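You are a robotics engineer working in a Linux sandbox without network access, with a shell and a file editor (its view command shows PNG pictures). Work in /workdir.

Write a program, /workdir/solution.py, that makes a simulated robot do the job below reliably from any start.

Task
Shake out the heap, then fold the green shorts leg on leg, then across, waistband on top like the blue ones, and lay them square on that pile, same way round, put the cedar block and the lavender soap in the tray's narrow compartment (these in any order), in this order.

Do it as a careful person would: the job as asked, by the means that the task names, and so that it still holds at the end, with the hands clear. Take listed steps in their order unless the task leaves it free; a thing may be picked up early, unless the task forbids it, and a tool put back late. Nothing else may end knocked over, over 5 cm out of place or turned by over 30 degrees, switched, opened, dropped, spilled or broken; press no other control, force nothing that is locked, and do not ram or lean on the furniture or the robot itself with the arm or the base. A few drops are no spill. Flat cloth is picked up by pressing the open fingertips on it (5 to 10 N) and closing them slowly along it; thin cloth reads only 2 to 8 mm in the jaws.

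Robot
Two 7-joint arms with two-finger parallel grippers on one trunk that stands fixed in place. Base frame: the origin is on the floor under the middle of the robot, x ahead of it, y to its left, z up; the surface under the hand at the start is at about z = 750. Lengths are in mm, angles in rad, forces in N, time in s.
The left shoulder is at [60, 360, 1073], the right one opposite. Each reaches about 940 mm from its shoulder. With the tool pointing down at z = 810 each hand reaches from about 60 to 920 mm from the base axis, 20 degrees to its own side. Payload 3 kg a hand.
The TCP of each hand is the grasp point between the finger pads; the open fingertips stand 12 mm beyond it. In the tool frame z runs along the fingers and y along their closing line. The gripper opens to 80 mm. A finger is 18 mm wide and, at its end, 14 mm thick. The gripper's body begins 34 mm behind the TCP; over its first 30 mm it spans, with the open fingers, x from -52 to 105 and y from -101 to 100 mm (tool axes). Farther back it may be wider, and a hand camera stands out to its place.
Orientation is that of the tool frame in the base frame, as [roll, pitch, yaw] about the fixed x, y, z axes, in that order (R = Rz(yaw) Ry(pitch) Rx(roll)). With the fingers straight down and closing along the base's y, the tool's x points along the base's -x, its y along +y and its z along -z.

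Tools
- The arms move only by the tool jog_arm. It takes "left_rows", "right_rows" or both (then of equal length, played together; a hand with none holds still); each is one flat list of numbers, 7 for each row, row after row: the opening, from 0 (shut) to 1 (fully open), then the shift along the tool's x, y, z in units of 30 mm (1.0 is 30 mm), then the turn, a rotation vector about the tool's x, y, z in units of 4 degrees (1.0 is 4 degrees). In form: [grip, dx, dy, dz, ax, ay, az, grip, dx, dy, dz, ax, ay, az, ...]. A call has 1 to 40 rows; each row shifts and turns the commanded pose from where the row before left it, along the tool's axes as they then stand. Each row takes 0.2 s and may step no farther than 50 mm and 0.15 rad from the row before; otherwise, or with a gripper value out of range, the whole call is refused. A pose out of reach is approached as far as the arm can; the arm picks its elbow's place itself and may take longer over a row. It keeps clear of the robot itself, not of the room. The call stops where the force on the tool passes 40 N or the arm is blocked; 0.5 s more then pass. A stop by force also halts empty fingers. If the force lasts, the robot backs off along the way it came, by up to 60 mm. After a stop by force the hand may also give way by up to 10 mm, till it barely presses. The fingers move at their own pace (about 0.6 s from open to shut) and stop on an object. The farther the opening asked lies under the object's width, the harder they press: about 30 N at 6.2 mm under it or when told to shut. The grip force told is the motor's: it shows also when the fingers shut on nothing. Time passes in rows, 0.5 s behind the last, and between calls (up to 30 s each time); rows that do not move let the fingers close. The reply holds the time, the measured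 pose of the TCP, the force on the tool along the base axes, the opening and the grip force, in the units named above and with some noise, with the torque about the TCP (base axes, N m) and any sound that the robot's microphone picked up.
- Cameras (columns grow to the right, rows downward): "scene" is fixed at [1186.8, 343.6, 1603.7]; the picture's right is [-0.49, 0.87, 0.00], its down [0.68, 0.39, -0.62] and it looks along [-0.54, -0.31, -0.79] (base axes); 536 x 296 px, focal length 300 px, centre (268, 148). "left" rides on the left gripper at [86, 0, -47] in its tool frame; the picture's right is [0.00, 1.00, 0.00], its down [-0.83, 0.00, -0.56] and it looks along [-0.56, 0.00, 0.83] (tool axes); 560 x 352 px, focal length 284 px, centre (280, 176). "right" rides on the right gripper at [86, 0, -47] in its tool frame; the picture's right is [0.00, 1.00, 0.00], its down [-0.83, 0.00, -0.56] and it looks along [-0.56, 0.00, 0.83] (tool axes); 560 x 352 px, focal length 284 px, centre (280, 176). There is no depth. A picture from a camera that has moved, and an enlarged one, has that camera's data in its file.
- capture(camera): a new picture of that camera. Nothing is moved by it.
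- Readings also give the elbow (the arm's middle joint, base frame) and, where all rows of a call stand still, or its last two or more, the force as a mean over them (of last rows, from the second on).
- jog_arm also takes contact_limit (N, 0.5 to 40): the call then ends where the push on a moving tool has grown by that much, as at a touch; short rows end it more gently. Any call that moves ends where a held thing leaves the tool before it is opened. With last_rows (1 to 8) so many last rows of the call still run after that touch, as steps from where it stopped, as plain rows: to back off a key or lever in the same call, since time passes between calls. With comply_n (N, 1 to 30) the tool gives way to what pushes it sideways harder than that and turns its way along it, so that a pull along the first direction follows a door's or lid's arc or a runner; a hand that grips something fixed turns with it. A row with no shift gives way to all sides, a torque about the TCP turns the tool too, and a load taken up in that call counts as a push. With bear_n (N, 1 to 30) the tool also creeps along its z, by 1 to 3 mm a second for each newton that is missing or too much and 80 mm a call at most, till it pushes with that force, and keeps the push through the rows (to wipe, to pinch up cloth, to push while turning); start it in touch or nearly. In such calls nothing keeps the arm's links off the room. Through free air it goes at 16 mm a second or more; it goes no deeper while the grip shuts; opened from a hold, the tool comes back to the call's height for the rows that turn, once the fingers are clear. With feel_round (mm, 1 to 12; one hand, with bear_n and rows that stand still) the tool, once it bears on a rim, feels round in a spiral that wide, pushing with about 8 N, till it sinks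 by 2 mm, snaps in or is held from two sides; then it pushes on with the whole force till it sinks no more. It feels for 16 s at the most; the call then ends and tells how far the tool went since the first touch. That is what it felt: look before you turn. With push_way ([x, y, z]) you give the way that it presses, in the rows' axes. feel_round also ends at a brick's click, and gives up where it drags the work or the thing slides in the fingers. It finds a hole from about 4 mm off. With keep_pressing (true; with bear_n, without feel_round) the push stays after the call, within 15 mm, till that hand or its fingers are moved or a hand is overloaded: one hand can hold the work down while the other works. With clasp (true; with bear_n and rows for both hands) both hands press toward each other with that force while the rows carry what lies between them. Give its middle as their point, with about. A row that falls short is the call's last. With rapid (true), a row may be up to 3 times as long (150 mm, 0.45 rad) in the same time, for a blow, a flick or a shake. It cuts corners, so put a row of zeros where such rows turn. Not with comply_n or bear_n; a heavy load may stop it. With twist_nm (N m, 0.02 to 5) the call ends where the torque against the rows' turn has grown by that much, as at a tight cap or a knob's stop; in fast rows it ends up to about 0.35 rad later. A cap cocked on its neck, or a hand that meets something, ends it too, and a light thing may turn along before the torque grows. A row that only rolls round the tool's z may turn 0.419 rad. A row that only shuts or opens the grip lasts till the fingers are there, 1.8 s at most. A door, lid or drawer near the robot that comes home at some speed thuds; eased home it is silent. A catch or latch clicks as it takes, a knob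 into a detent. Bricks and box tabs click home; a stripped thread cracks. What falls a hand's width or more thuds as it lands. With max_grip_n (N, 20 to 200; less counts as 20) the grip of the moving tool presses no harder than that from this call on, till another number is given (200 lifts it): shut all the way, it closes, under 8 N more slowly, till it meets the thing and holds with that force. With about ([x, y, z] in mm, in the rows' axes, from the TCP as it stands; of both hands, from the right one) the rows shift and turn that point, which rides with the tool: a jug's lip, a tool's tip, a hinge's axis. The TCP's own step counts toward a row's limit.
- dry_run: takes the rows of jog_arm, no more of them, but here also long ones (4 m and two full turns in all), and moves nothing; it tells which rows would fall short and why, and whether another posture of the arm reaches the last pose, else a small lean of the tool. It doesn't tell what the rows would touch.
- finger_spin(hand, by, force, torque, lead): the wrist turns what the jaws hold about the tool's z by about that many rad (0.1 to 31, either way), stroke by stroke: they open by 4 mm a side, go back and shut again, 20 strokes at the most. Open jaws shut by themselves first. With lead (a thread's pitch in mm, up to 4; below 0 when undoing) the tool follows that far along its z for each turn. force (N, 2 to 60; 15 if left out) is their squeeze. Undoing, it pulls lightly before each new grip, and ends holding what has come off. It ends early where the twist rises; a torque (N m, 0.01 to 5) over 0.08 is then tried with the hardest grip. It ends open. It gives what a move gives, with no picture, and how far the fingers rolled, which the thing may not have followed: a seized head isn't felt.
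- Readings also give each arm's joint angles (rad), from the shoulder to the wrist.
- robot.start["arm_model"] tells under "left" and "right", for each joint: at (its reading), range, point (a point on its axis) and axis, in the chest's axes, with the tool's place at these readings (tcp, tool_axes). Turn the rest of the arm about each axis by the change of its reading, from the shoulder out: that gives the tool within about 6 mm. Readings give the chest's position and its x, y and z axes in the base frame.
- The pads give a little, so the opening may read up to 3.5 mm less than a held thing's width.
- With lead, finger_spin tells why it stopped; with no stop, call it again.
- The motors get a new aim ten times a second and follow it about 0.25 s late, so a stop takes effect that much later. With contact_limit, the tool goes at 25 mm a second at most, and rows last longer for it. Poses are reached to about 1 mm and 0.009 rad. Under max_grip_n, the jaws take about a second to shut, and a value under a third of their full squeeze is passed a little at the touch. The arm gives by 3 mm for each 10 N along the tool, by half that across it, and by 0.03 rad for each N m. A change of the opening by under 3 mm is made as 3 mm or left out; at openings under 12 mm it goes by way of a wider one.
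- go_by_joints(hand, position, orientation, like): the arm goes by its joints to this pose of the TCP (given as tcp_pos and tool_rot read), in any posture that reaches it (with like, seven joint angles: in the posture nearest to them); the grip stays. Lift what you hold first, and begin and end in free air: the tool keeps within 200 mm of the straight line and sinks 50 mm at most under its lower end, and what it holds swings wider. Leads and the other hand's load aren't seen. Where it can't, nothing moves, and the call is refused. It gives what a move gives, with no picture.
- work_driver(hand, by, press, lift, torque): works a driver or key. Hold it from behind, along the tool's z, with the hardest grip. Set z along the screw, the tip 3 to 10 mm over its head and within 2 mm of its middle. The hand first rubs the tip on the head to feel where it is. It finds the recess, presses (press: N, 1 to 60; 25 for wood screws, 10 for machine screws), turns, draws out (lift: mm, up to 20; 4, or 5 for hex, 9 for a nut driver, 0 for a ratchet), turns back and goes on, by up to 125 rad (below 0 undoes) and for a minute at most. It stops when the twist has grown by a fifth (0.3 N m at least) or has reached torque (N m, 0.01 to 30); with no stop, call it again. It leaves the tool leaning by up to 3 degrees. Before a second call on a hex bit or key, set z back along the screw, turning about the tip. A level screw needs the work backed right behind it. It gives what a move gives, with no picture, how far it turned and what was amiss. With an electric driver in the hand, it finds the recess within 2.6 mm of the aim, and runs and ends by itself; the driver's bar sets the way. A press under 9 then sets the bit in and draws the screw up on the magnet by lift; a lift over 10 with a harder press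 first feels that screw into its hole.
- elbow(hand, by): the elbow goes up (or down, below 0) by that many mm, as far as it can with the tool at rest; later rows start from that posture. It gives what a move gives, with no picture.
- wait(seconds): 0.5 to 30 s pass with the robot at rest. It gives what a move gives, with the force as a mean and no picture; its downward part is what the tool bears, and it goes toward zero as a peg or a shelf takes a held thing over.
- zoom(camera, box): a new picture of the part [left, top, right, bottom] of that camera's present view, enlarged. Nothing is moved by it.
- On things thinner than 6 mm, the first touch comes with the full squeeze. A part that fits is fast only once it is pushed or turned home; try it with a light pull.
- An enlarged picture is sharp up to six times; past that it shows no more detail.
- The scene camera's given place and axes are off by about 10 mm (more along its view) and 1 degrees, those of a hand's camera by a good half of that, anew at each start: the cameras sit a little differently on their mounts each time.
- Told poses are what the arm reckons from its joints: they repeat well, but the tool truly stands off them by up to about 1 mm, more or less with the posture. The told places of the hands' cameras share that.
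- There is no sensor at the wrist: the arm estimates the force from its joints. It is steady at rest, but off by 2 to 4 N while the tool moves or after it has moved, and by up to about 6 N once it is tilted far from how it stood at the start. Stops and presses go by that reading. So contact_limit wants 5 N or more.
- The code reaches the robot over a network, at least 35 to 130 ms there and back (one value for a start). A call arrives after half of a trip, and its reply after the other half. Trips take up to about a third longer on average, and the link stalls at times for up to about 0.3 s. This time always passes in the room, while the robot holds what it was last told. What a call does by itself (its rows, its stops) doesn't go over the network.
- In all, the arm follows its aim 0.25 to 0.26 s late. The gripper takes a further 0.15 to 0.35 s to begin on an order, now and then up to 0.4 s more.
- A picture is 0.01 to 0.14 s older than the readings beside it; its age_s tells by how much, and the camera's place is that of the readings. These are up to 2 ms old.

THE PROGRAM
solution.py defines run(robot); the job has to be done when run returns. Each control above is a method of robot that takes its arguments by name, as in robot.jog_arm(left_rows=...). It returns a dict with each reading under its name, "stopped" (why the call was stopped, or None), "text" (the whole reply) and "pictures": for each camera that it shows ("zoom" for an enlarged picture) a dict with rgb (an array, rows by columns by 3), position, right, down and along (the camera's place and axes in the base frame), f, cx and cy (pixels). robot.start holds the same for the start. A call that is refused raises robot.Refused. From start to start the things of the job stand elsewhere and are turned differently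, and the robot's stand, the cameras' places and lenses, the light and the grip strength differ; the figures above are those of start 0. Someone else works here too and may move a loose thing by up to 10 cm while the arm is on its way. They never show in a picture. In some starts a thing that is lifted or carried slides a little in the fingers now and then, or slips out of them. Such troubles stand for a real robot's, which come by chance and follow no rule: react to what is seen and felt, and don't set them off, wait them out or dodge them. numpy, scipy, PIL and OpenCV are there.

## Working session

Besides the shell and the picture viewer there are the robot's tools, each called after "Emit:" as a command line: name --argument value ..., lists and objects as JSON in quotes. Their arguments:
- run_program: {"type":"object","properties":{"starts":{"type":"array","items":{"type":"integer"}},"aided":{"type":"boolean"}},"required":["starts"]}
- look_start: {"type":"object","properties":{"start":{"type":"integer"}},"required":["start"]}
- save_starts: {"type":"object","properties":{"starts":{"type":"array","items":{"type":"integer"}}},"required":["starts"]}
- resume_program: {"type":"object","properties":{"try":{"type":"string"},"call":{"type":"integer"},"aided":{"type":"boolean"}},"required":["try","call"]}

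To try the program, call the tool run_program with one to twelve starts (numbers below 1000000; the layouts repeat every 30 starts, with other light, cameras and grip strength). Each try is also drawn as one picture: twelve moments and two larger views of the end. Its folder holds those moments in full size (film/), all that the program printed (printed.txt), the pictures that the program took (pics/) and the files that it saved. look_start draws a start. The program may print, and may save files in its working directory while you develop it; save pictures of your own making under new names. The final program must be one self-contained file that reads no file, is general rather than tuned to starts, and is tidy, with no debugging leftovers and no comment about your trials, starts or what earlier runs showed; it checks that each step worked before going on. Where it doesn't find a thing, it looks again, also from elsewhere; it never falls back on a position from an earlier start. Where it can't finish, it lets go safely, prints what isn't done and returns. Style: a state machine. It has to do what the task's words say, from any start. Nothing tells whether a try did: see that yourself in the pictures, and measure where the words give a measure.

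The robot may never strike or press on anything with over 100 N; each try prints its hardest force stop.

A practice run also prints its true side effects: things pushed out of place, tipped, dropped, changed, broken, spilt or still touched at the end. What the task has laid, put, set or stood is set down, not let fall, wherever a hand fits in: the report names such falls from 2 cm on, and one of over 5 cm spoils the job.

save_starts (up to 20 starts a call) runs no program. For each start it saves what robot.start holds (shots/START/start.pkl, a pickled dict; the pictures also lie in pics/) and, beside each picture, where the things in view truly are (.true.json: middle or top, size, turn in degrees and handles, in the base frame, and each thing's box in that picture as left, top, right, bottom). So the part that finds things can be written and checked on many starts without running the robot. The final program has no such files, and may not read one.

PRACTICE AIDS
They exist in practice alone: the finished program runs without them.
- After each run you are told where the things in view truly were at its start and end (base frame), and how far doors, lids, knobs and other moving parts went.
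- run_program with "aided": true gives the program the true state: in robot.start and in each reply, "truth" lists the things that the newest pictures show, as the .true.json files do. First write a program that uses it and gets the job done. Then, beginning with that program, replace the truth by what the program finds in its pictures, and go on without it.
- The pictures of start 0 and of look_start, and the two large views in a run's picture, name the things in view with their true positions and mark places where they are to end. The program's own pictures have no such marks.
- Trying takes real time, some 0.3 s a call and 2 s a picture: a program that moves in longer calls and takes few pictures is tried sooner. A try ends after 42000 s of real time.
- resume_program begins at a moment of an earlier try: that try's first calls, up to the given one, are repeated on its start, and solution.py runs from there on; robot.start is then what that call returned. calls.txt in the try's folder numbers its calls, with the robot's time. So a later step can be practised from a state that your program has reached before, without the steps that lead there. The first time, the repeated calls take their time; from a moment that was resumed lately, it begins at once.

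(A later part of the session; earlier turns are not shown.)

View /workdir/dev/v.png

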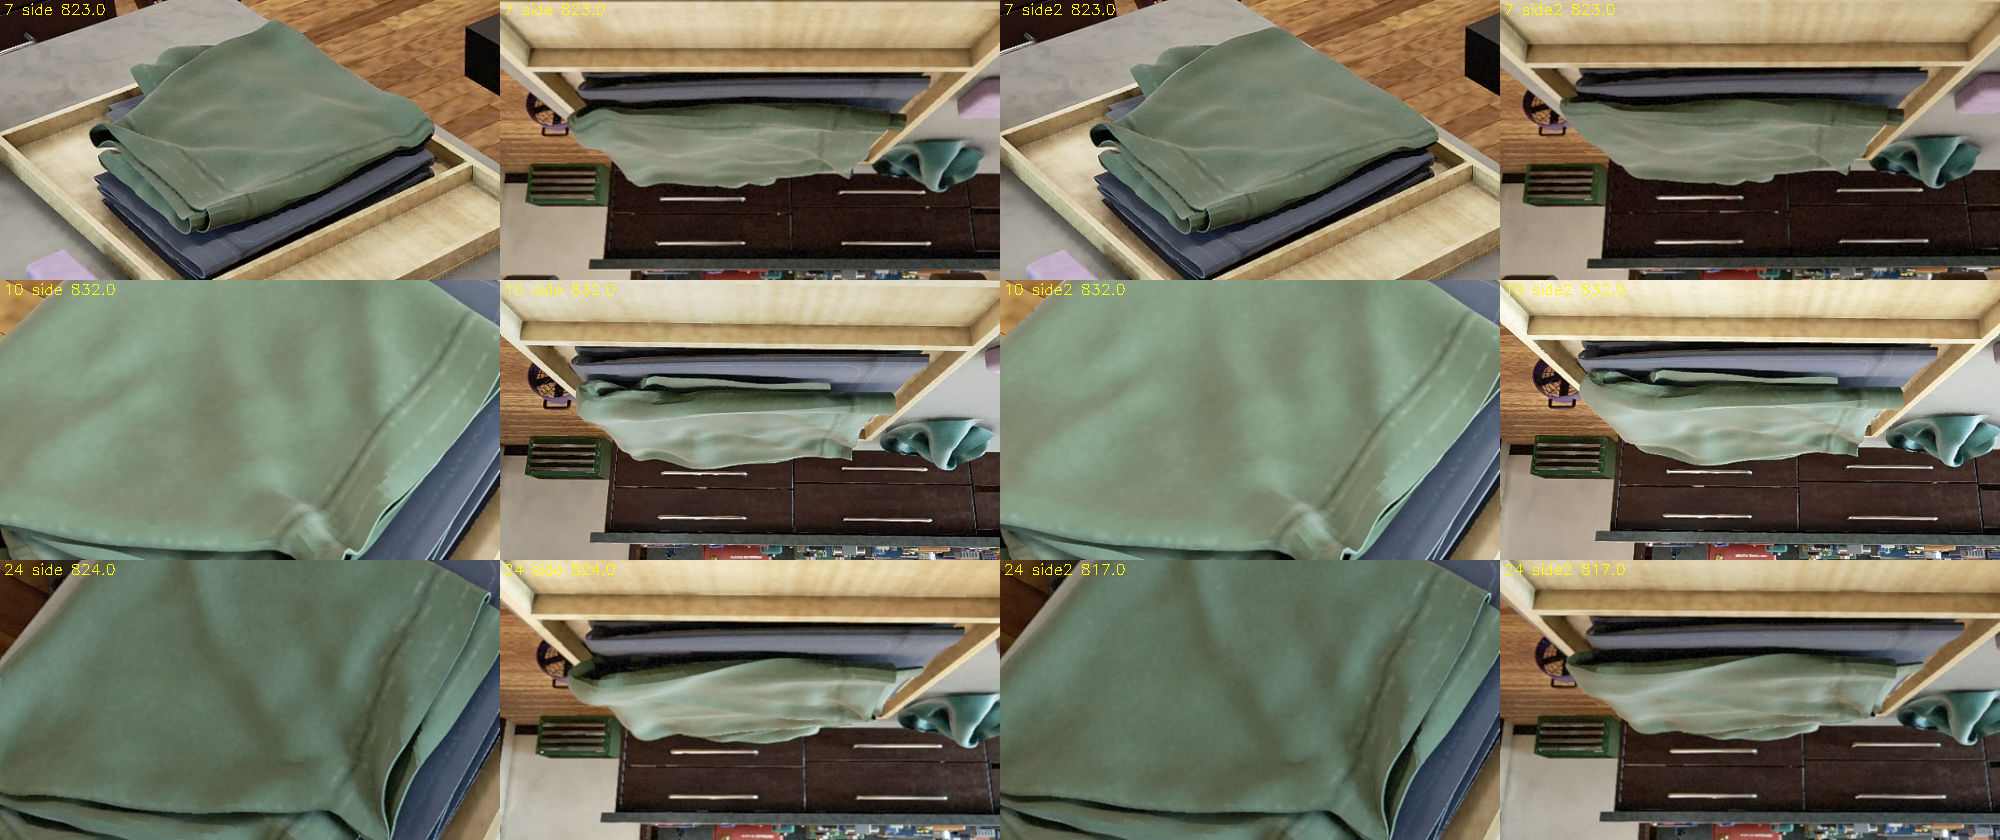

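```bash
cd /workdir && wc -l dev/*.py && cat dev/job.py
```

```text
    70 dev/cal.py
    47 dev/chain.py
    22 dev/chopt.py
    21 dev/chopt2.py
   236 dev/cloth.py
   217 dev/cloth_old.py
    28 dev/col.py
    25 dev/col2.py
   300 dev/core.py
     9 dev/data.py
    33 dev/dbg.py
    48 dev/dbg2.py
    29 dev/e1.py
     9 dev/e10.py
    20 dev/e10m.py
    10 dev/e11.py
     2 dev/e12.py
    30 dev/e12m.py
    14 dev/e13.py
    26 dev/e14.py
    30 dev/e2.py
   105 dev/e3.py
    37 dev/e4.py
    14 dev/e5.py
    13 dev/e6.py
    32 dev/e7.py
     6 dev/e8.py
    25 dev/e8m.py
    42 dev/e9.py
    11 dev/hl.py
   692 dev/job.py
   530 dev/job_old.py
   110 dev/lib0.py
    23 dev/ll.py
    17 dev/lp.py
   101 dev/mock.py
    12 dev/mont.py
    12 dev/pk.py
    11 dev/pl.py
     9 dev/pl2.py
     2 dev/room4.py
    26 dev/show.py
    10 dev/t.py
    12 dev/t2.py
     6 dev/t3.py
    20 dev/tcal.py
    15 dev/tile.py
    18 dev/troom.py
     9 dev/v1.py
    20 dev/v10.py
    14 dev/v11.py
    15 dev/v12.py
    11 dev/v13.py
     6 dev/v2.py
    21 dev/v3.py
     7 dev/v4.py
    22 dev/v5.py
    15 dev/v6.py
     9 dev/v7.py
     7 dev/v8.py
     9 dev/v9.py
     1 dev/var.py
   173 dev/vis.py
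    19 dev/ww.py
  3495 total


# ---------------------------------------------------------------- the job

# Views are (eye, target, yaw) of a hand's camera.
SURVEY = [{"left": ([600, 300, 1200], [600, 0, 750], -90), "right": ([600, -520, 1150], [600, -280, 750], 90)},
          {"left": ([720, 130, 1180], [560, 20, 750], -180), "right": ([740, -330, 1150], [580, -330, 750], 180)},
          {"left": ([380, 190, 1330], [600, 190, 750], 0), "right": ([470, -340, 1200], [580, -340, 750], 0)}]
OVERVIEW = SURVEY[-1]
SIDE_VIEW = ([480, -400, 950], [480, 0, 950], 90)
TAIL_VIEW = ([520, -230, 1130], [520, 60, 750], 90)
BLOCK_VIEWS = [(380, 120, 1080), (330, 300, 1150), (330, -60, 1150), (200, 130, 1080)]
BLOCK_SPOTS = {"cedar block": -45.0, "lavender soap": 75.0}

BITE = 30.0                # how far inside a corner the fingers pinch
WAIST_BITE = 25.0
CROSS_HOLD = {"left": 21.0, "right": 233.0}     # from the middle fold to the pinches that make the cross fold
PRESS = 7.0
WIDEST = {"waist": 345.0, "seam": 450.0, "hems": 500.0, "ends": 500.0}
TENSION = 8.0              # keeps both layers of the waistband together; more rolls it over
DRAW_IN = [(460, 320), (420, 275), (320, 170), (200, 70), (100, 45), (80, 28)]
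SWING = [(-76, 8, 307), (41, 8, 318), (157, 8, 328), (146, 8, 230), (143, 8, 117), (92, 5, 93), (61, 3, 69),
         (31, 2, 46), (0, 0, 24)]
FOLD_REST = np.array([-246.0, -129.0])     # in the pile's frame, the point between the hands as they let go
NEAT = [15.0, 17.0, 19.0, 21.0, 23.0, 25.0]    # how far edges and size may be off the pile's, folding after folding
PATIENCE = {"survey": 4, "look": 70, "seek_block": 14, "take_block": 20}


class Mishap(Exception):
    """A step did not work out; the hands let go and the job looks afresh."""


def view(hand, eye, target, yaw):
    pos, rot = camera_pose(np.array(eye, float), target, yaw)
    own, tilt = yaw_and_tilt(hand, pos, rot)
    return Way(pos, yaw + wrap(own - yaw), tilt, 1.0)


def above(hand, xy, yaw, grip):
    """The waypoint that puts a hand's camera straight over a place, as near that yaw as the arm allows."""
    for off in sorted(range(-180, 180, 15), key=abs):
        for lean in (20.0, 32.0):
            tilt = -lean * direction(yaw + off)
            rot = orientation(yaw + off, tilt)
            pos = at(xy, TABLE_Z + 240.0) - rot @ CAMERA_AT
            if attainable(hand, pos, rot) and abs(wrist_yaw(hand, pos, yaw + off) - yaw - off) < 1.0:
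                return Way(pos, yaw + off, tilt, grip)
    raise Mishap("a place is out of reach")


def apart(pair):
    return np.linalg.norm(pair[0].tip - pair[1].tip)


class Job:
    """A state machine: each state is a method that returns the next one, or None at the end."""

    def __init__(self, robot):
        self.arms = Arms(robot)
        self.visits = Counter()
        self.recover = self.survey
        self.mount = {hand: np.zeros(6) for hand in HANDS}
        self.near = self.left = self.tray = self.pile = None
        self.blocks = {}
        self.cloth = self.pinches = self.hold = self.yaws = self.apex = None
        self.lays = ["heap"]           # by what hold the shorts were laid down, each time
        self.held = []                 # where the hands last let go of them
        self.missed = []               # tips at which the heap was pinched
        self.misses = self.shakes = 0
        self.span = self.length = 0.0
        self.neat = False
        self.loose = list(BLOCKS)
        self.block = self.carry = None

    def run(self):
        state = self.survey
        while state:
            name = state.__name__
            self.visits[name] += 1
            if self.visits[name] > PATIENCE.get(name, 100):
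                break
            state = self.step(state)
        self.report()

    def step(self, state):
        try:
            return state()
        except (Mishap, self.arms.robot.Refused):
            return self.recover

    def report(self):
        undone = [f"put the {name} in the narrow compartment" for name in self.loose]
        if not self.neat:
            undone.insert(0, "fold the green shorts and lay them square on the pile")
        if not self.visits["shake_out"]:
            undone.insert(0, "shake out the heap")
        print("Not done: " + "; ".join(undone) + "." if undone else "The job is done.")

    # ------------------------------------------------------------ moving and seeing

    def go(self, ways, **options):
        if not self.arms.move(ways, **options):
            raise Mishap("a move was stopped")

    def travel(self, ways):
        """Takes empty hands up from the work and then to their places."""
        routes = {}
        for hand, way in ways.items():
            pos = self.arms.aim[hand][0]
            routes[hand] = [Way(at(pos, max(pos[2], TABLE_Z + 125.0))), way]
        if all(np.allclose(route[0].pos, self.arms.aim[h][0]) for h, route in routes.items()):
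            routes = {h: route[1:] for h, route in routes.items()}
        return self.arms.move(routes, step=100.0)

    def withdraw(self, ways):
        """Takes empty hands to places high over the table; an arm that is stuck or wound up goes by its joints."""
        arms = self.arms
        if not self.travel(ways):
            for hand in ways:
                arms.ease(hand)
                arms.move({hand: Way(at(arms.pos(hand), max(arms.pos(hand)[2], TABLE_Z + 250.0)))})
        for hand, way in list(ways.items()) * 2:
            astray = np.linalg.norm(arms.pos(hand) - way.pos) > 15.0
            if (astray or arms.wound_up(hand)) and arms.pos(hand)[2] > TABLE_Z + 200.0:
                arms.jump(hand, way.pos, within_reach(hand, way.pos, orientation(way.yaw, way.tilt)))

    def overview(self):
        self.withdraw({hand: view(hand, *OVERVIEW[hand]) for hand in HANDS})

    def see(self, hand):
        return remounted(self.arms.picture(hand), self.mount[hand])

    def see_cloth(self, from_far):
        """The shorts on the table. Raised parts show truest from straight above them."""
        middle = np.mean(self.lane())
        far = ([self.near + 400.0, middle, 1330.0], [self.near + 205.0, middle, TABLE_Z], -180.0)
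        for eye in (far, OVERVIEW["left"]) if from_far else (OVERVIEW["left"], far):
            self.withdraw({"left": view("left", *eye), "right": view("right", *OVERVIEW["right"])})
            pic = self.see("left")
            self.note_blocks(pic)
            self.cloth = find_cloth(pic, self.table_map())
            if self.cloth:
                return self.cloth
        self.cloth = self.see_packet()
        return self.cloth

    def see_packet(self):
        x, y = self.tray.origin
        return find_cloth(self.see("right"), Map(x - 260, x + 260, y - 320, y + 320, 1.5), 20000.0, PILE_Z + 22.0)

    def see_pile(self, pic):
        tray = find_tray(pic, self.near)
        pile = tray and find_pile(pic, tray)
        if pile:
            self.tray, self.pile = tray, pile
        return bool(pile)

    def note_blocks(self, pic):
        grid = self.block_map()
        allowed = self.tray.distance(grid.xy) > 2.0
        seen = {name: find_block(pic, name, grid, allowed) for name in self.loose}
        self.blocks.update({name: block for name, block in seen.items() if block})
        return seen

    def see_block(self, pic, name):
        """The block as the picture shows it, on the table or in the narrow compartment."""
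        grid = self.block_map()
        return (self.note_blocks(pic).get(name)
                or find_block(pic, name, grid, self.narrow().distance(grid.xy) < 12.0, TABLE_Z + TRAY_FLOOR))

    # ------------------------------------------------------------ the room

    def narrow(self):
        return Box(self.tray.world([0.0, NARROW_AT]), self.tray.yaw, NARROW)

    def stowed(self, block):
        return block is not None and self.narrow().distance(block.corners()).max() < 5.0

    def stack(self, height, margin=20.0):
        return Box(self.pile.world(-FOLDED / 2), self.pile.yaw, [*FOLDED + margin, PILE_Z + height - TABLE_Z])

    def obstacles(self):
        return [self.tray, self.stack(4.0, 0.0), *self.blocks.values()]

    def lane(self):
        """The right and left bounds of the free part of the table."""
        return max(box.corners()[:, 1].max() for box in self.obstacles()), self.left

    def table_map(self):
        return Map(self.near - 60.0, self.near + 720.0, self.tray.origin[1] - 150.0, self.left + 80.0, 2.0)

    def block_map(self):
        return Map(self.near + 10.0, self.near + 640.0, -700.0, 300.0, 1.5)

    # ------------------------------------------------------------ handling cloth

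    def holds(self, hand):
        return self.arms.grip[hand] == 0.0 and self.arms.gap(hand) > 0.8

    def check_hold(self, *hands):
        if not all(self.holds(hand) for hand in hands):
            raise Mishap("the cloth is not in the fingers")

    def pinch_corner(self, hand, corner, later=0.0, bite=BITE):
        """A pinch just inside the corner, or deeper where the table's edge or a thing is too near."""
        for deeper in (0.0, 10.0, 20.0):
            xy = corner.tip + (bite + deeper) * corner.inward
            on_table = xy[0] > self.near + 22.0 and xy[1] < self.left - 22.0
            pinch = on_table and plan_pinch(hand, xy, heading(corner.inward) + 90.0, self.obstacles(), later)
            if pinch:
                pinch.corner, pinch.bite = corner, bite
                return pinch
        return None

    def choose(self, pinches, hold):
        """Takes on a pair of pinches as the next hold, if both hands can make theirs."""
        if not all(pinches.values()):
            return False
        self.pinches, self.hold, self.apex = pinches, hold, None
        return True

    def choose_corners(self, corners, hold):
        """Shares two corners out to the hands."""
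        corners = sorted(corners, key=lambda c: -c.tip[1] - 0.2 * c.tip[0])
        for order in (corners, corners[::-1]) if apart(corners) > 290.0 else ():
            across = heading(order[1].tip - order[0].tip)
            if abs(wrap(across + 90.0)) > 105.0 or order[1].tip[1] > 280.0:
                continue
            pinches = {}
            for hand, corner, toward in zip(HANDS, order, (across, across + 180.0)):
                later = wrap(-90.0 - across) - 45.0 * SIDE[hand] - wrap(heading(corner.inward) - toward)
                pinches[hand] = self.pinch_corner(hand, corner, later, WAIST_BITE if hold == "waist" else BITE)
            if self.choose(pinches, hold):
                return True
        return False

    def choose_waist(self, frame):
        return self.choose_corners([self.cloth.waist_corner(frame, side) for side in (1, -1)], "waist")

    def choose_hems(self, frame):
        return self.choose_corners([self.cloth.hem_corner(frame, side) for side in (1, -1)], "hems")

    def choose_tips(self, hold):
        """The tip that hung free and one that was held: the hems lie farthest apart, a side seam lies straight."""
        def freedom(corner):
            return min(np.linalg.norm(corner.tip - xy) for xy in self.held)

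        tips = self.cloth.tips()
        pairs = [(a, b) for i, a in enumerate(tips) for b in tips[:i] if max(freedom(a), freedom(b)) > 150.0]
        pairs = sorted((pair for pair in pairs if apart(pair) > 400.0), key=apart, reverse=True)
        if hold == "seam":
            pairs = [pair for pair in pairs if apart(pair) < 530.0 and self.cloth.spans(*pair)]
        if not any(self.choose_corners(pair, hold) for pair in pairs[:3]):
            return False
        self.apex = max(HANDS, key=lambda hand: freedom(self.pinches[hand].corner))
        return True

    def choose_middle_line(self, frame):
        line = self.cloth.middle_line(frame)
        return line is not None and self.choose(
            {hand: plan_pinch(hand, xy, frame.yaw + 90.0, self.obstacles(), 90.0, 0.0, 80.0, facing=facing)
             for hand, xy, facing in zip(HANDS, line, (180.0, 0.0))}, "legs")

    def choose_cross_line(self, frame):
        start, width = self.cloth.cross_line(frame)
        return width > CROSS_HOLD["right"] + 12.0 and self.choose(
            {hand: plan_pinch(hand, frame.world(start - [0.0, inside]), frame.yaw, self.obstacles(), leeway=0.0,
                              facing=frame.yaw - 90.0 * SIDE[hand]) for hand, inside in CROSS_HOLD.items()}, "fold")

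    def aim(self, pinches):
        """Looks at each corner from straight above, where its height doesn't shift it."""
        self.travel({h: above(h, p.corner.tip, p.yaw, p.opening / 80.0) for h, p in pinches.items()})
        better = {}
        for hand, pinch in pinches.items():
            x, y = pinch.corner.tip
            cloth = find_cloth(self.see(hand), Map(x - 130, x + 130, y - 130, y + 130, 1.5), 1500.0)
            corner = cloth and cloth.corner(-pinch.corner.inward, pinch.corner.tip, 60.0)
            if corner is None or np.linalg.norm(corner.tip - pinch.corner.tip) > 62.0:
                raise Mishap("the corner is no longer there")
            corner.inward = unit(corner.inward + pinch.corner.inward)
            better[hand] = self.pinch_corner(hand, corner, pinch.later, pinch.bite) or pinch
        return better

    def hover(self, pinches):
        """Comes over the pinches; two hands that end close together come in from their own sides."""
        middle = np.mean([p.pos for p in pinches.values()], 0)
        wide = {h: p.pos + 75.0 * UP + unit(p.pos - middle) * max(150.0 - np.linalg.norm(p.pos - middle), 0.0)
                for h, p in pinches.items()}
        if not self.travel({h: Way(wide[h], p.yaw, p.tilt, p.opening / 80.0) for h, p in pinches.items()}):
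            raise Mishap("a hand did not get over the cloth")

    def press(self, pinches, force=PRESS, settle=3):
< truncated lines 359-468 >
...lf.shakes = 0
                return self.shake_out
        return self.fetch

    def fetch(self):
        """Takes the shorts by their middle, wherever they lie, to bring them back to the open table."""
        xy = self.cloth.middle
        floor = TABLE_Z + 25.0 + max(box.size[2] * (box.distance(xy) < 50.0) for box in self.obstacles())
        for hand in HANDS if xy[1] > 0.0 else HANDS[::-1]:
            pinch = plan_pinch(hand, xy, 90.0, [], floor=floor)
            if pinch:
                self.pinch({hand: pinch}, settle=10)
                self.go({hand: Way(pinch.pos + 100.0 * UP)})
                return self.let_go
        return None

    def shake_out(self):
        """Shakes the shorts from the left hand and trails them out, their lowest tip last."""
        arms = self.arms
        right, left = self.lane()
        top = np.array([self.near + 150.0, right + 110.0, 1460.0])
        self.laid("heap")
        self.go({"left": [Way(arms.aim["left"][0] + 120.0 * UP), Way(top, -90.0, UPRIGHT)],
                 "right": [Way(), view("right", *SIDE_VIEW)]}, step=75.0)
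        self.shake(["left"], -90.0 * UP, 2)
        self.shakes += 1
        self.length = hanging_length(self.see("right"), arms.pos("left"))
        if self.length is None:
            raise Mishap("the shorts do not hang from the hand")
        low = at(top, min(TABLE_Z + self.length + 25.0, top[2]))
        end = np.array([top[0] + 70.0, left - 140.0, max(low[2] - 190.0, TABLE_Z + 100.0)])
        self.go({"left": [Way(low), Way(end)], "right": [Way(), view("right", *TAIL_VIEW)]})
        self.check_hold("left")
        if self.length > 630.0 or self.shakes > 3 or self.shakes > 2 and self.length > 590.0:
            return self.take_tail
        return self.change_hold

    def change_hold(self):
        """Lays the shorts down and takes them by the tip that hung lowest."""
        self.go({"left": Way([self.near + 420.0, self.left - 170.0, TABLE_Z + 70.0])}, step=70.0)
        self.release(["left"], 60.0)
        pinch = self.pinch_corner("left", self.tail())
        if pinch is None:
            return self.look
        self.travel({"left": Way(at(self.arms.aim["left"][0], TABLE_Z + 220.0)), "right": view("right", *SIDE_VIEW)})
        self.pinch({"left": pinch})
        return self.shake_out

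    def take_tail(self):
        """The right hand takes the tip that hung lowest, so that both ends are held."""
        pinch = self.pinch_corner("right", self.tail(), 45.0)
        if pinch is None:
            raise Mishap("the lowest tip is out of reach")
        self.pinch({"right": pinch})
        self.span, self.hold, self.apex = 0.86 * self.length, "ends", None
        self.yaws = {"left": -135.0, "right": pinch.yaw + pinch.later}
        return self.spread

    def take_corners(self):
        pinches = self.aim(self.pinches)
        self.yaws = {hand: pinch.yaw + pinch.later for hand, pinch in pinches.items()}
        self.span = np.linalg.norm(pinches["left"].xy - pinches["right"].xy) - 25.0
        self.pinch(pinches)
        return self.spread

    def spread(self):
        """Shakes the shorts out between both hands and draws them onto the table over its edge."""
        arms = self.arms
        right, left = self.lane()
        widest = min(WIDEST[self.hold], left - right - 100.0)
        middle = min(max(self.tray.corners()[:, 1].max() + 320.0, right + 45.0 + widest / 2), left - 25.0 - widest / 2)

        def both(span, *points):
            return {h: [Way([self.near + x, middle + span / 2 * SIDE[h], TABLE_Z + z], self.yaws[h], UPRIGHT)
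                        for x, z in points] for h in HANDS}

        ways = both(np.clip(self.span, 260.0, widest - 40.0), (190.0, 590.0))
        self.go({h: [Way(arms.aim[h][0] + 90.0 * UP)] + ways[h] for h in HANDS}, step=60.0, hold=2)
        self.check_hold(*HANDS)
        taut = not arms.move(both(widest, (190.0, 590.0)), step=5.0, contact_limit=5.0)
        tension = (arms.force("right") - arms.force("left"))[1] / 2
        stretch = np.clip(1.8 * (TENSION - tension), 0.0, 12.0) if self.hold == "waist" else -8.0
        span = np.linalg.norm(arms.pos("left") - arms.pos("right")) + taut * stretch
        if self.apex and span < LENGTH:
            # Held along a side seam, the shorts hang out beyond the hand that has the waistband.
            middle = np.clip(middle - 55.0 * SIDE[self.apex], right + 45.0 + span / 2, left - 25.0 - span / 2)
        self.go(both(span, (190.0, 590.0)))
        self.shake(HANDS, np.array([-100.0, 0.0, 0.0]), 2)
        self.go(both(span, (-60.0, 580.0)), step=35.0, hold=3)
        self.check_hold(*HANDS)
        self.go(both(span, (-55.0, 170.0), (80.0, 60.0), (430.0, 55.0), (458.0, 26.0)))
        self.check_hold(*HANDS)
        self.laid(self.hold)
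        self.release(HANDS)
        arms.move({hand: Way(arms.aim[hand][0] + [35.0, 0.0, 25.0]) for hand in HANDS}, step=25.0)
        return self.look

    def let_go(self):
        """Sets down whatever cloth is still held: where it is, or from the air in the middle of the table."""
        arms = self.arms
        self.misses += 1
        holding = [hand for hand in HANDS if self.holds(hand)]
        if all(arms.pos(hand)[2] < TABLE_Z + 32.0 for hand in holding):
            holding = []
        empty = [hand for hand in HANDS if hand not in holding]
        if empty:
            self.release(empty, 60.0, 8.0)
            self.withdraw({h: Way([520.0, 430.0 * SIDE[h], 1150.0], -90.0 * SIDE[h], UPRIGHT) for h in empty})
        if holding:
            shift = [self.near + 230.0, np.mean(self.lane())] - np.mean([arms.pos(h)[:2] for h in holding], 0)
            arms.move({h: [Way(at(arms.pos(h), 1430.0)), Way(at(arms.pos(h)[:2] + shift, 1430.0), tilt=UPRIGHT),
                           Way(at(arms.pos(h)[:2] + shift, TABLE_Z + 80.0))] for h in holding}, step=60.0)
            self.laid("heap")
            self.release(holding, 60.0)
        return self.look

    # ------------------------------------------------------------ states: folding

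    def fold_legs(self):
        """Lifts the shorts by their middle line, so that leg hangs on leg, and lays them down so."""
        self.hover(self.pinches)
        self.lays.append("creased")
        self.gather("right", self.pinches["right"])
        self.press(self.pinches)
        if self.arms.gap("right") < 2.8:
            raise Mishap("only one leg is in the fingers")
        y = self.left - 130.0 - np.linalg.norm(self.pinches["left"].xy - self.pinches["right"].xy) / 2
        self.go(self.together(self.lift_off(340.0)[:-1] + [(self.near + 400.0, y, 350.0, 90.0)]), hold=2)
        self.check_hold(*HANDS)
        self.shake(HANDS, np.array([-70.0, 0.0, 0.0]), 2)
        self.go(self.together([(self.near + x, y, height, 90.0) for x, height in DRAW_IN]), step=40.0)
        self.check_hold(*HANDS)
        self.laid("legs")
        self.release(HANDS)
        return self.look

    def check_legs(self):
        gap, frame = self.cloth.fit(LEG_ON_LEG)
        smooth = gap < 9.5 and self.cloth.area > 0.96 * LEG_ON_LEG.area
        return self.fold_across if smooth and self.choose_cross_line(frame) else self.lift_heap

    def fold_across(self):
        """Picks the shorts up along the line of the cross fold, so that both halves hang down."""
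        self.see_pile(self.see("right"))
        self.pinch(self.pinches, force=8.0)
        self.lays.append("heap")
        self.go(self.together(self.lift_off(PILE_Z - TABLE_Z + SWING[0][2])), hold=1)
        self.check_hold(*HANDS)
        return self.lay_on_pile

    def lay_on_pile(self):
        """Swings the hanging halves out over the pile and lays them down, the fold last."""
        arms = self.arms
        ready, *swing = [(*self.pile.world(FOLD_REST + shift), PILE_Z - TABLE_Z + height, self.pile.yaw + 90.0)
                         for *shift, height in SWING]
        tilts = {"left": tilt_toward(self.pile.origin - SHOULDER["left"][:2], 25.0), "right": np.array([12.0, 0.0])}
        self.go(self.together([ready], tilts), step=30.0, hold=8)
        self.check_hold(*HANDS)
        arms.play({h: [(way.pos, within_reach(h, way.pos, orientation(way.yaw, way.tilt)), 0.0) for way in ways]
                   for h, ways in self.together(swing, tilts).items()}, rapid=True)
        self.release(HANDS, 30.0)
        arms.move({h: Way(arms.aim[h][0] + at(self.pile.axes[0] * -45.0, 35.0)) for h in HANDS}, step=20.0)
        return self.check_pile

    def check_pile(self):
        """Measures the folded shorts against the pile; if they are off, they are folded anew."""
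        self.overview()
        self.cloth = self.see_packet()
        if self.cloth is None:
            return self.look
        local = self.pile.local(self.cloth.outline)
        low, high = local.min(0) - PACKET.corners.min(0), local.max(0) - PACKET.corners.max(0)
        gap, frame = self.cloth.fit(PACKET)
        off = max(abs(np.array([low, high, high - low])).max(), 2.7 * gap, 4.0 * abs(wrap(frame.yaw - self.pile.yaw)))
        tolerance, *later = NEAT[min(self.visits["check_pile"], len(NEAT)) - 1:]
        self.neat = off < tolerance and self.cloth.overhang(PACKET, frame) < 15.0
        if later and not self.neat:
            return self.fetch
        self.recover = self.put_back
        return self.seek_block

    # ------------------------------------------------------------ states: the blocks

    def plan_block(self, name, block):
        """To the narrow compartment, or to the open table first where no one grip serves both ends."""
        others = [self.tray, self.stack(40.0)] + [box for other, box in self.blocks.items() if other != name]
        spot = Frame(self.tray.world([BLOCK_SPOTS[name], NARROW_AT]), self.tray.yaw)
        clear = Frame(self.tray.world([150.0, TRAY[1] / 2 + 150.0]), self.tray.yaw)
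        return (plan_carry(block, spot, TRAY_FLOOR, others, [self.stack(48.0)])
                or plan_carry(block, clear, 0.0, others, others))

    def holds_block(self):
        return self.arms.grip["right"] == 0.0 and self.arms.gap("right") > 15.0

    def set_down(self, pos):
        """Lowers the block till it bears. True if it got down to that place."""
        self.arms.move({"right": Way(pos - 6.0 * UP)}, step=4.0, contact_limit=7.0)
        return self.arms.pos("right")[2] < pos[2] + 9.0

    def seek_block(self):
        """Looks for the next block, from several places till it is seen."""
        if not self.loose:
            return self.check_blocks
        for x, y, z in BLOCK_VIEWS:
            eye = np.array([self.near + x, self.tray.origin[1] + y, z])
            self.travel({"right": view("right", eye, at(eye[:2] + [0.0, 60.0], TABLE_Z), 90.0)})
            self.block = self.see_block(self.see("right"), self.loose[0])
            if self.block:
                return self.take_block
        self.loose.reverse()
        return self.seek_block

    def take_block(self):
        """Comes over the block, makes sure that it is still there, and grips it."""
        arms, name, block = self.arms, self.loose[0], self.block
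        if self.stowed(block):
            self.blocks.pop(self.loose.pop(0), None)
            return self.seek_block
        carry = self.plan_block(name, block)
        if carry:
            self.travel({"right": Way(carry.take.pos + 100.0 * UP, carry.take.yaw, carry.take.tilt, carry.take.grip)})
            self.block = self.see_block(self.see("right"), name)
            if self.block is None:
                return self.seek_block
            if np.linalg.norm(block.origin - self.block.origin) > 8.0:
                return self.take_block
            carry = self.plan_block(name, self.block) or carry
        if carry is None:
            self.loose.reverse()
            return self.seek_block
        self.carry, take = carry, carry.take
        self.go({"right": [Way(take.pos + 95.0 * UP, take.yaw, take.tilt, take.grip), Way(take.pos + 34.0 * UP)]},
                step=30.0)
        arms.move({"right": Way(take.pos)}, step=5.0, contact_limit=8.0)
        if arms.pos("right")[2] > take.pos[2] + 6.0:
            raise Mishap("the fingers came down on something")
        arms.move({"right": Way(grip=0.0)}, hold=1)
        if abs(arms.gap("right") - carry.width) > 7.0:
            raise Mishap("the block is not in the fingers")
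        return self.put_block

    def put_block(self):
        """Carries the block low, round the pile, and sets it down in the narrow compartment."""
        take, put = self.carry.take, self.carry.put
        height = take.pos[2] + 48.0
        start, end = self.tray.local(take.pos), self.tray.local(put.pos)
        beside = max(start[1], end[1], TRAY[1] / 2 + 30.0)
        self.go({"right": [Way(at(take.pos, height)), Way(at(self.tray.world([start[0], beside]), height)),
                           Way(at(self.tray.world([end[0], beside]), height), put.yaw, put.tilt),
                           Way(at(put.pos, height))]}, step=30.0)
        for aside in (0.0, 8.0, -8.0):
            pos = put.pos + at(self.tray.axes[1] * aside, 0.0)
            self.go({"right": [Way(at(self.arms.aim["right"][0], pos[2] + 28.0)), Way(pos + 28.0 * UP)]}, step=30.0)
            if not self.holds_block():
                raise Mishap("the block has slipped")
            if self.set_down(pos):
                self.release(["right"], 80.0 * take.grip)
                self.go({"right": Way(pos + 100.0 * UP)}, step=35.0)
                self.block = self.see_block(self.see("right"), self.loose[0])
                return self.take_block if self.block else self.seek_block
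        raise Mishap("the block does not go in")

    def put_back(self):
        """Sets a block that is still in the fingers down where it was taken."""
        arms = self.arms
        if self.holds_block():
            take, here = self.carry.take, arms.pos("right")
            if np.linalg.norm((here - take.pos)[:2]) > 10.0:
                height = take.pos[2] + 90.0
                arms.move({"right": [Way(at(here, height)), Way(at(take.pos, height), take.yaw, take.tilt),
                                     Way(take.pos + 30.0 * UP)]}, step=30.0)
            self.set_down(take.pos)
        if self.carry and arms.grip["right"] == 0.0:
            self.release(["right"], 80.0 * self.carry.take.grip)
        arms.move({"right": Way(arms.pos("right") + 70.0 * UP)}, step=35.0)
        return self.seek_block

    def check_blocks(self):
        """Sees that both blocks lie in the narrow compartment, and takes the hands clear."""
        middle = self.narrow().origin
        self.travel({"right": view("right", at(middle, 1120.0), at(middle + [0.0, 40.0], TABLE_Z), 90.0)})
        pic = self.see("right")
        self.loose = [name for name in BLOCKS if not self.stowed(self.see_block(pic, name))]
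        if self.loose:
            return self.seek_block
        self.overview()
        return None


def run(robot):
    Job(robot).run()
```

```bash
cd /workdir && sed -n 300,395p dev/job.py
```

```text
        self.check_hold(*pinches)

    def pinch(self, pinches, **options):
        self.hover(pinches)
        self.press(pinches, **options)

    def gather(self, hand, pinch):
        """Draws the cloth under the open fingertips half way together, and leaves it there."""
        self.go({hand: [Way(pinch.pos + 40.0 * UP), Way(pinch.pos - 10.0 * pinch.rot[:, 2])]}, step=30.0)
        self.arms.play({hand: [(*self.arms.aim[hand], g) for g in (1.0, 1.0, 1.0, 0.8, 0.6, 0.45, 0.45)]}, bear_n=6.0)
        self.go({hand: [Way(pinch.pos + 25.0 * UP), Way(pinch.pos + 50.0 * UP, grip=1.0)]}, step=25.0)

    def release(self, hands, opening=36.0, rise=0.0):
        self.arms.move({hand: Way(self.arms.aim[hand][0] + rise * UP, grip=opening / 80.0) for hand in hands})

    def shake(self, hands, stroke, times):
        arms = self.arms
        arms.play({h: [(arms.aim[h][0] + stroke * k, arms.aim[h][1], 0.0) for k in (1, 1, 0, 0) * times]
                   for h in hands}, rapid=True)
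        self.check_hold(*hands)

    def together(self, stations, tilts=None):
        """Waypoints that take both pinches through stations (x, y, height, heading) of the line between them."""
        line = self.pinches["left"].xy - self.pinches["right"].xy
        half = np.linalg.norm(line) / 2
        return {h: [Way(at(np.array([x, y]) + half * SIDE[h] * direction(yaw), TABLE_Z + height),
                        self.pinches[h].yaw + wrap(yaw - heading(line)), tilts[h] if tilts else UPRIGHT)
                    for x, y, height, yaw in stations] for h in HANDS}

    def lift_off(self, height):
        """Stations that raise both pinches from the table and turn them till the hands are side by side."""
        left, right = (self.pinches[hand].xy for hand in HANDS)
        start = heading(left - right)
        return [(*(left + right) / 2, max(height * rise, 70.0), start + wrap(90.0 - start) * part)
                for rise, part in ((0.2, 0.0), (0.5, 0.22), (0.8, 0.5), (1.0, 0.75), (1.0, 1.0))]

    def laid(self, hold):
        self.lays.append(hold)
        self.held = [self.arms.pos(hand)[:2] for hand in HANDS]
        self.misses = 0

    def tail(self):
        cloth = find_cloth(self.see("right"), self.table_map())
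        if cloth is None:
            raise Mishap("the shorts are not in view")
        return cloth.corner([-0.15, -1.0])

    # ------------------------------------------------------------ states: shaking out

    def survey(self):
        """Trues up the hand cameras and finds the table, the tray, the pile and the blocks."""
        shift = np.array([30.0, -25.0, 30.0]) * (self.visits["survey"] - 1)
        views = [(h, pic) for h, pic in self.arms.robot.start["pictures"].items() if h in HANDS]
        for poses in SURVEY:
            self.travel({h: view(h, eye + shift, target, yaw) for h, (eye, target, yaw) in poses.items()})
            views += [(hand, self.arms.picture(hand)) for hand in HANDS]
        self.mount = mount_errors(views)
        pics = [remounted(pic, self.mount[hand]) for hand, pic in views]
        edges = find_table(pics[-2])
        if edges is None:
            raise Mishap("the table is not in view")
        self.near, self.left = edges
        if not any(self.see_pile(pic) for pic in pics[::-2]):
            raise Mishap("the tray with its pile is not in view")
        for pic in pics:
            self.note_blocks(pic)
        self.recover = self.let_go
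        return self.look

    def look(self):
        """Sees how the shorts lie and picks the hold that takes them furthest."""
        last = self.lays[-1]
        cloth = self.see_cloth(last == "waist")
        if cloth is None:
            return self.survey
        if last == "heap" or self.misses > 1 or cloth.area < 0.4 * FLAT.area:
            return self.lift_heap
        if last == "legs":
            return self.check_legs
        shapes = (FLAT, TUCKED) if last == "waist" else (FLAT, TUCKED, STRADDLED)
        gap, frame = min((cloth.fit(shape) for shape in shapes), key=lambda fit: fit[0])
        if last == "waist":
            if gap < 19.0 and abs(frame.yaw) < 25.0 and self.choose_middle_line(frame):
                return self.fold_legs
            chosen = gap < 30.0 and self.choose_hems(frame)
        elif gap < 21.0:
            chosen = self.choose_waist(frame) or self.choose_hems(frame)
        else:
            twisted = last == "hems" and gap < 28.0 and abs(frame.yaw) > 155.0
            chosen = twisted and self.choose_tips("seam")
        stuck = "heap" not in self.lays[-4:]
        return self.take_corners if chosen or not stuck and self.choose_tips("hems") else self.lift_heap

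    def lift_heap(self):
        """Takes the heap by one of its tips."""
        tips = self.cloth.tips() + [self.cloth.corner(direction(a)) for a in (90, 45, 0, 135, -45, 180, -90)]
```

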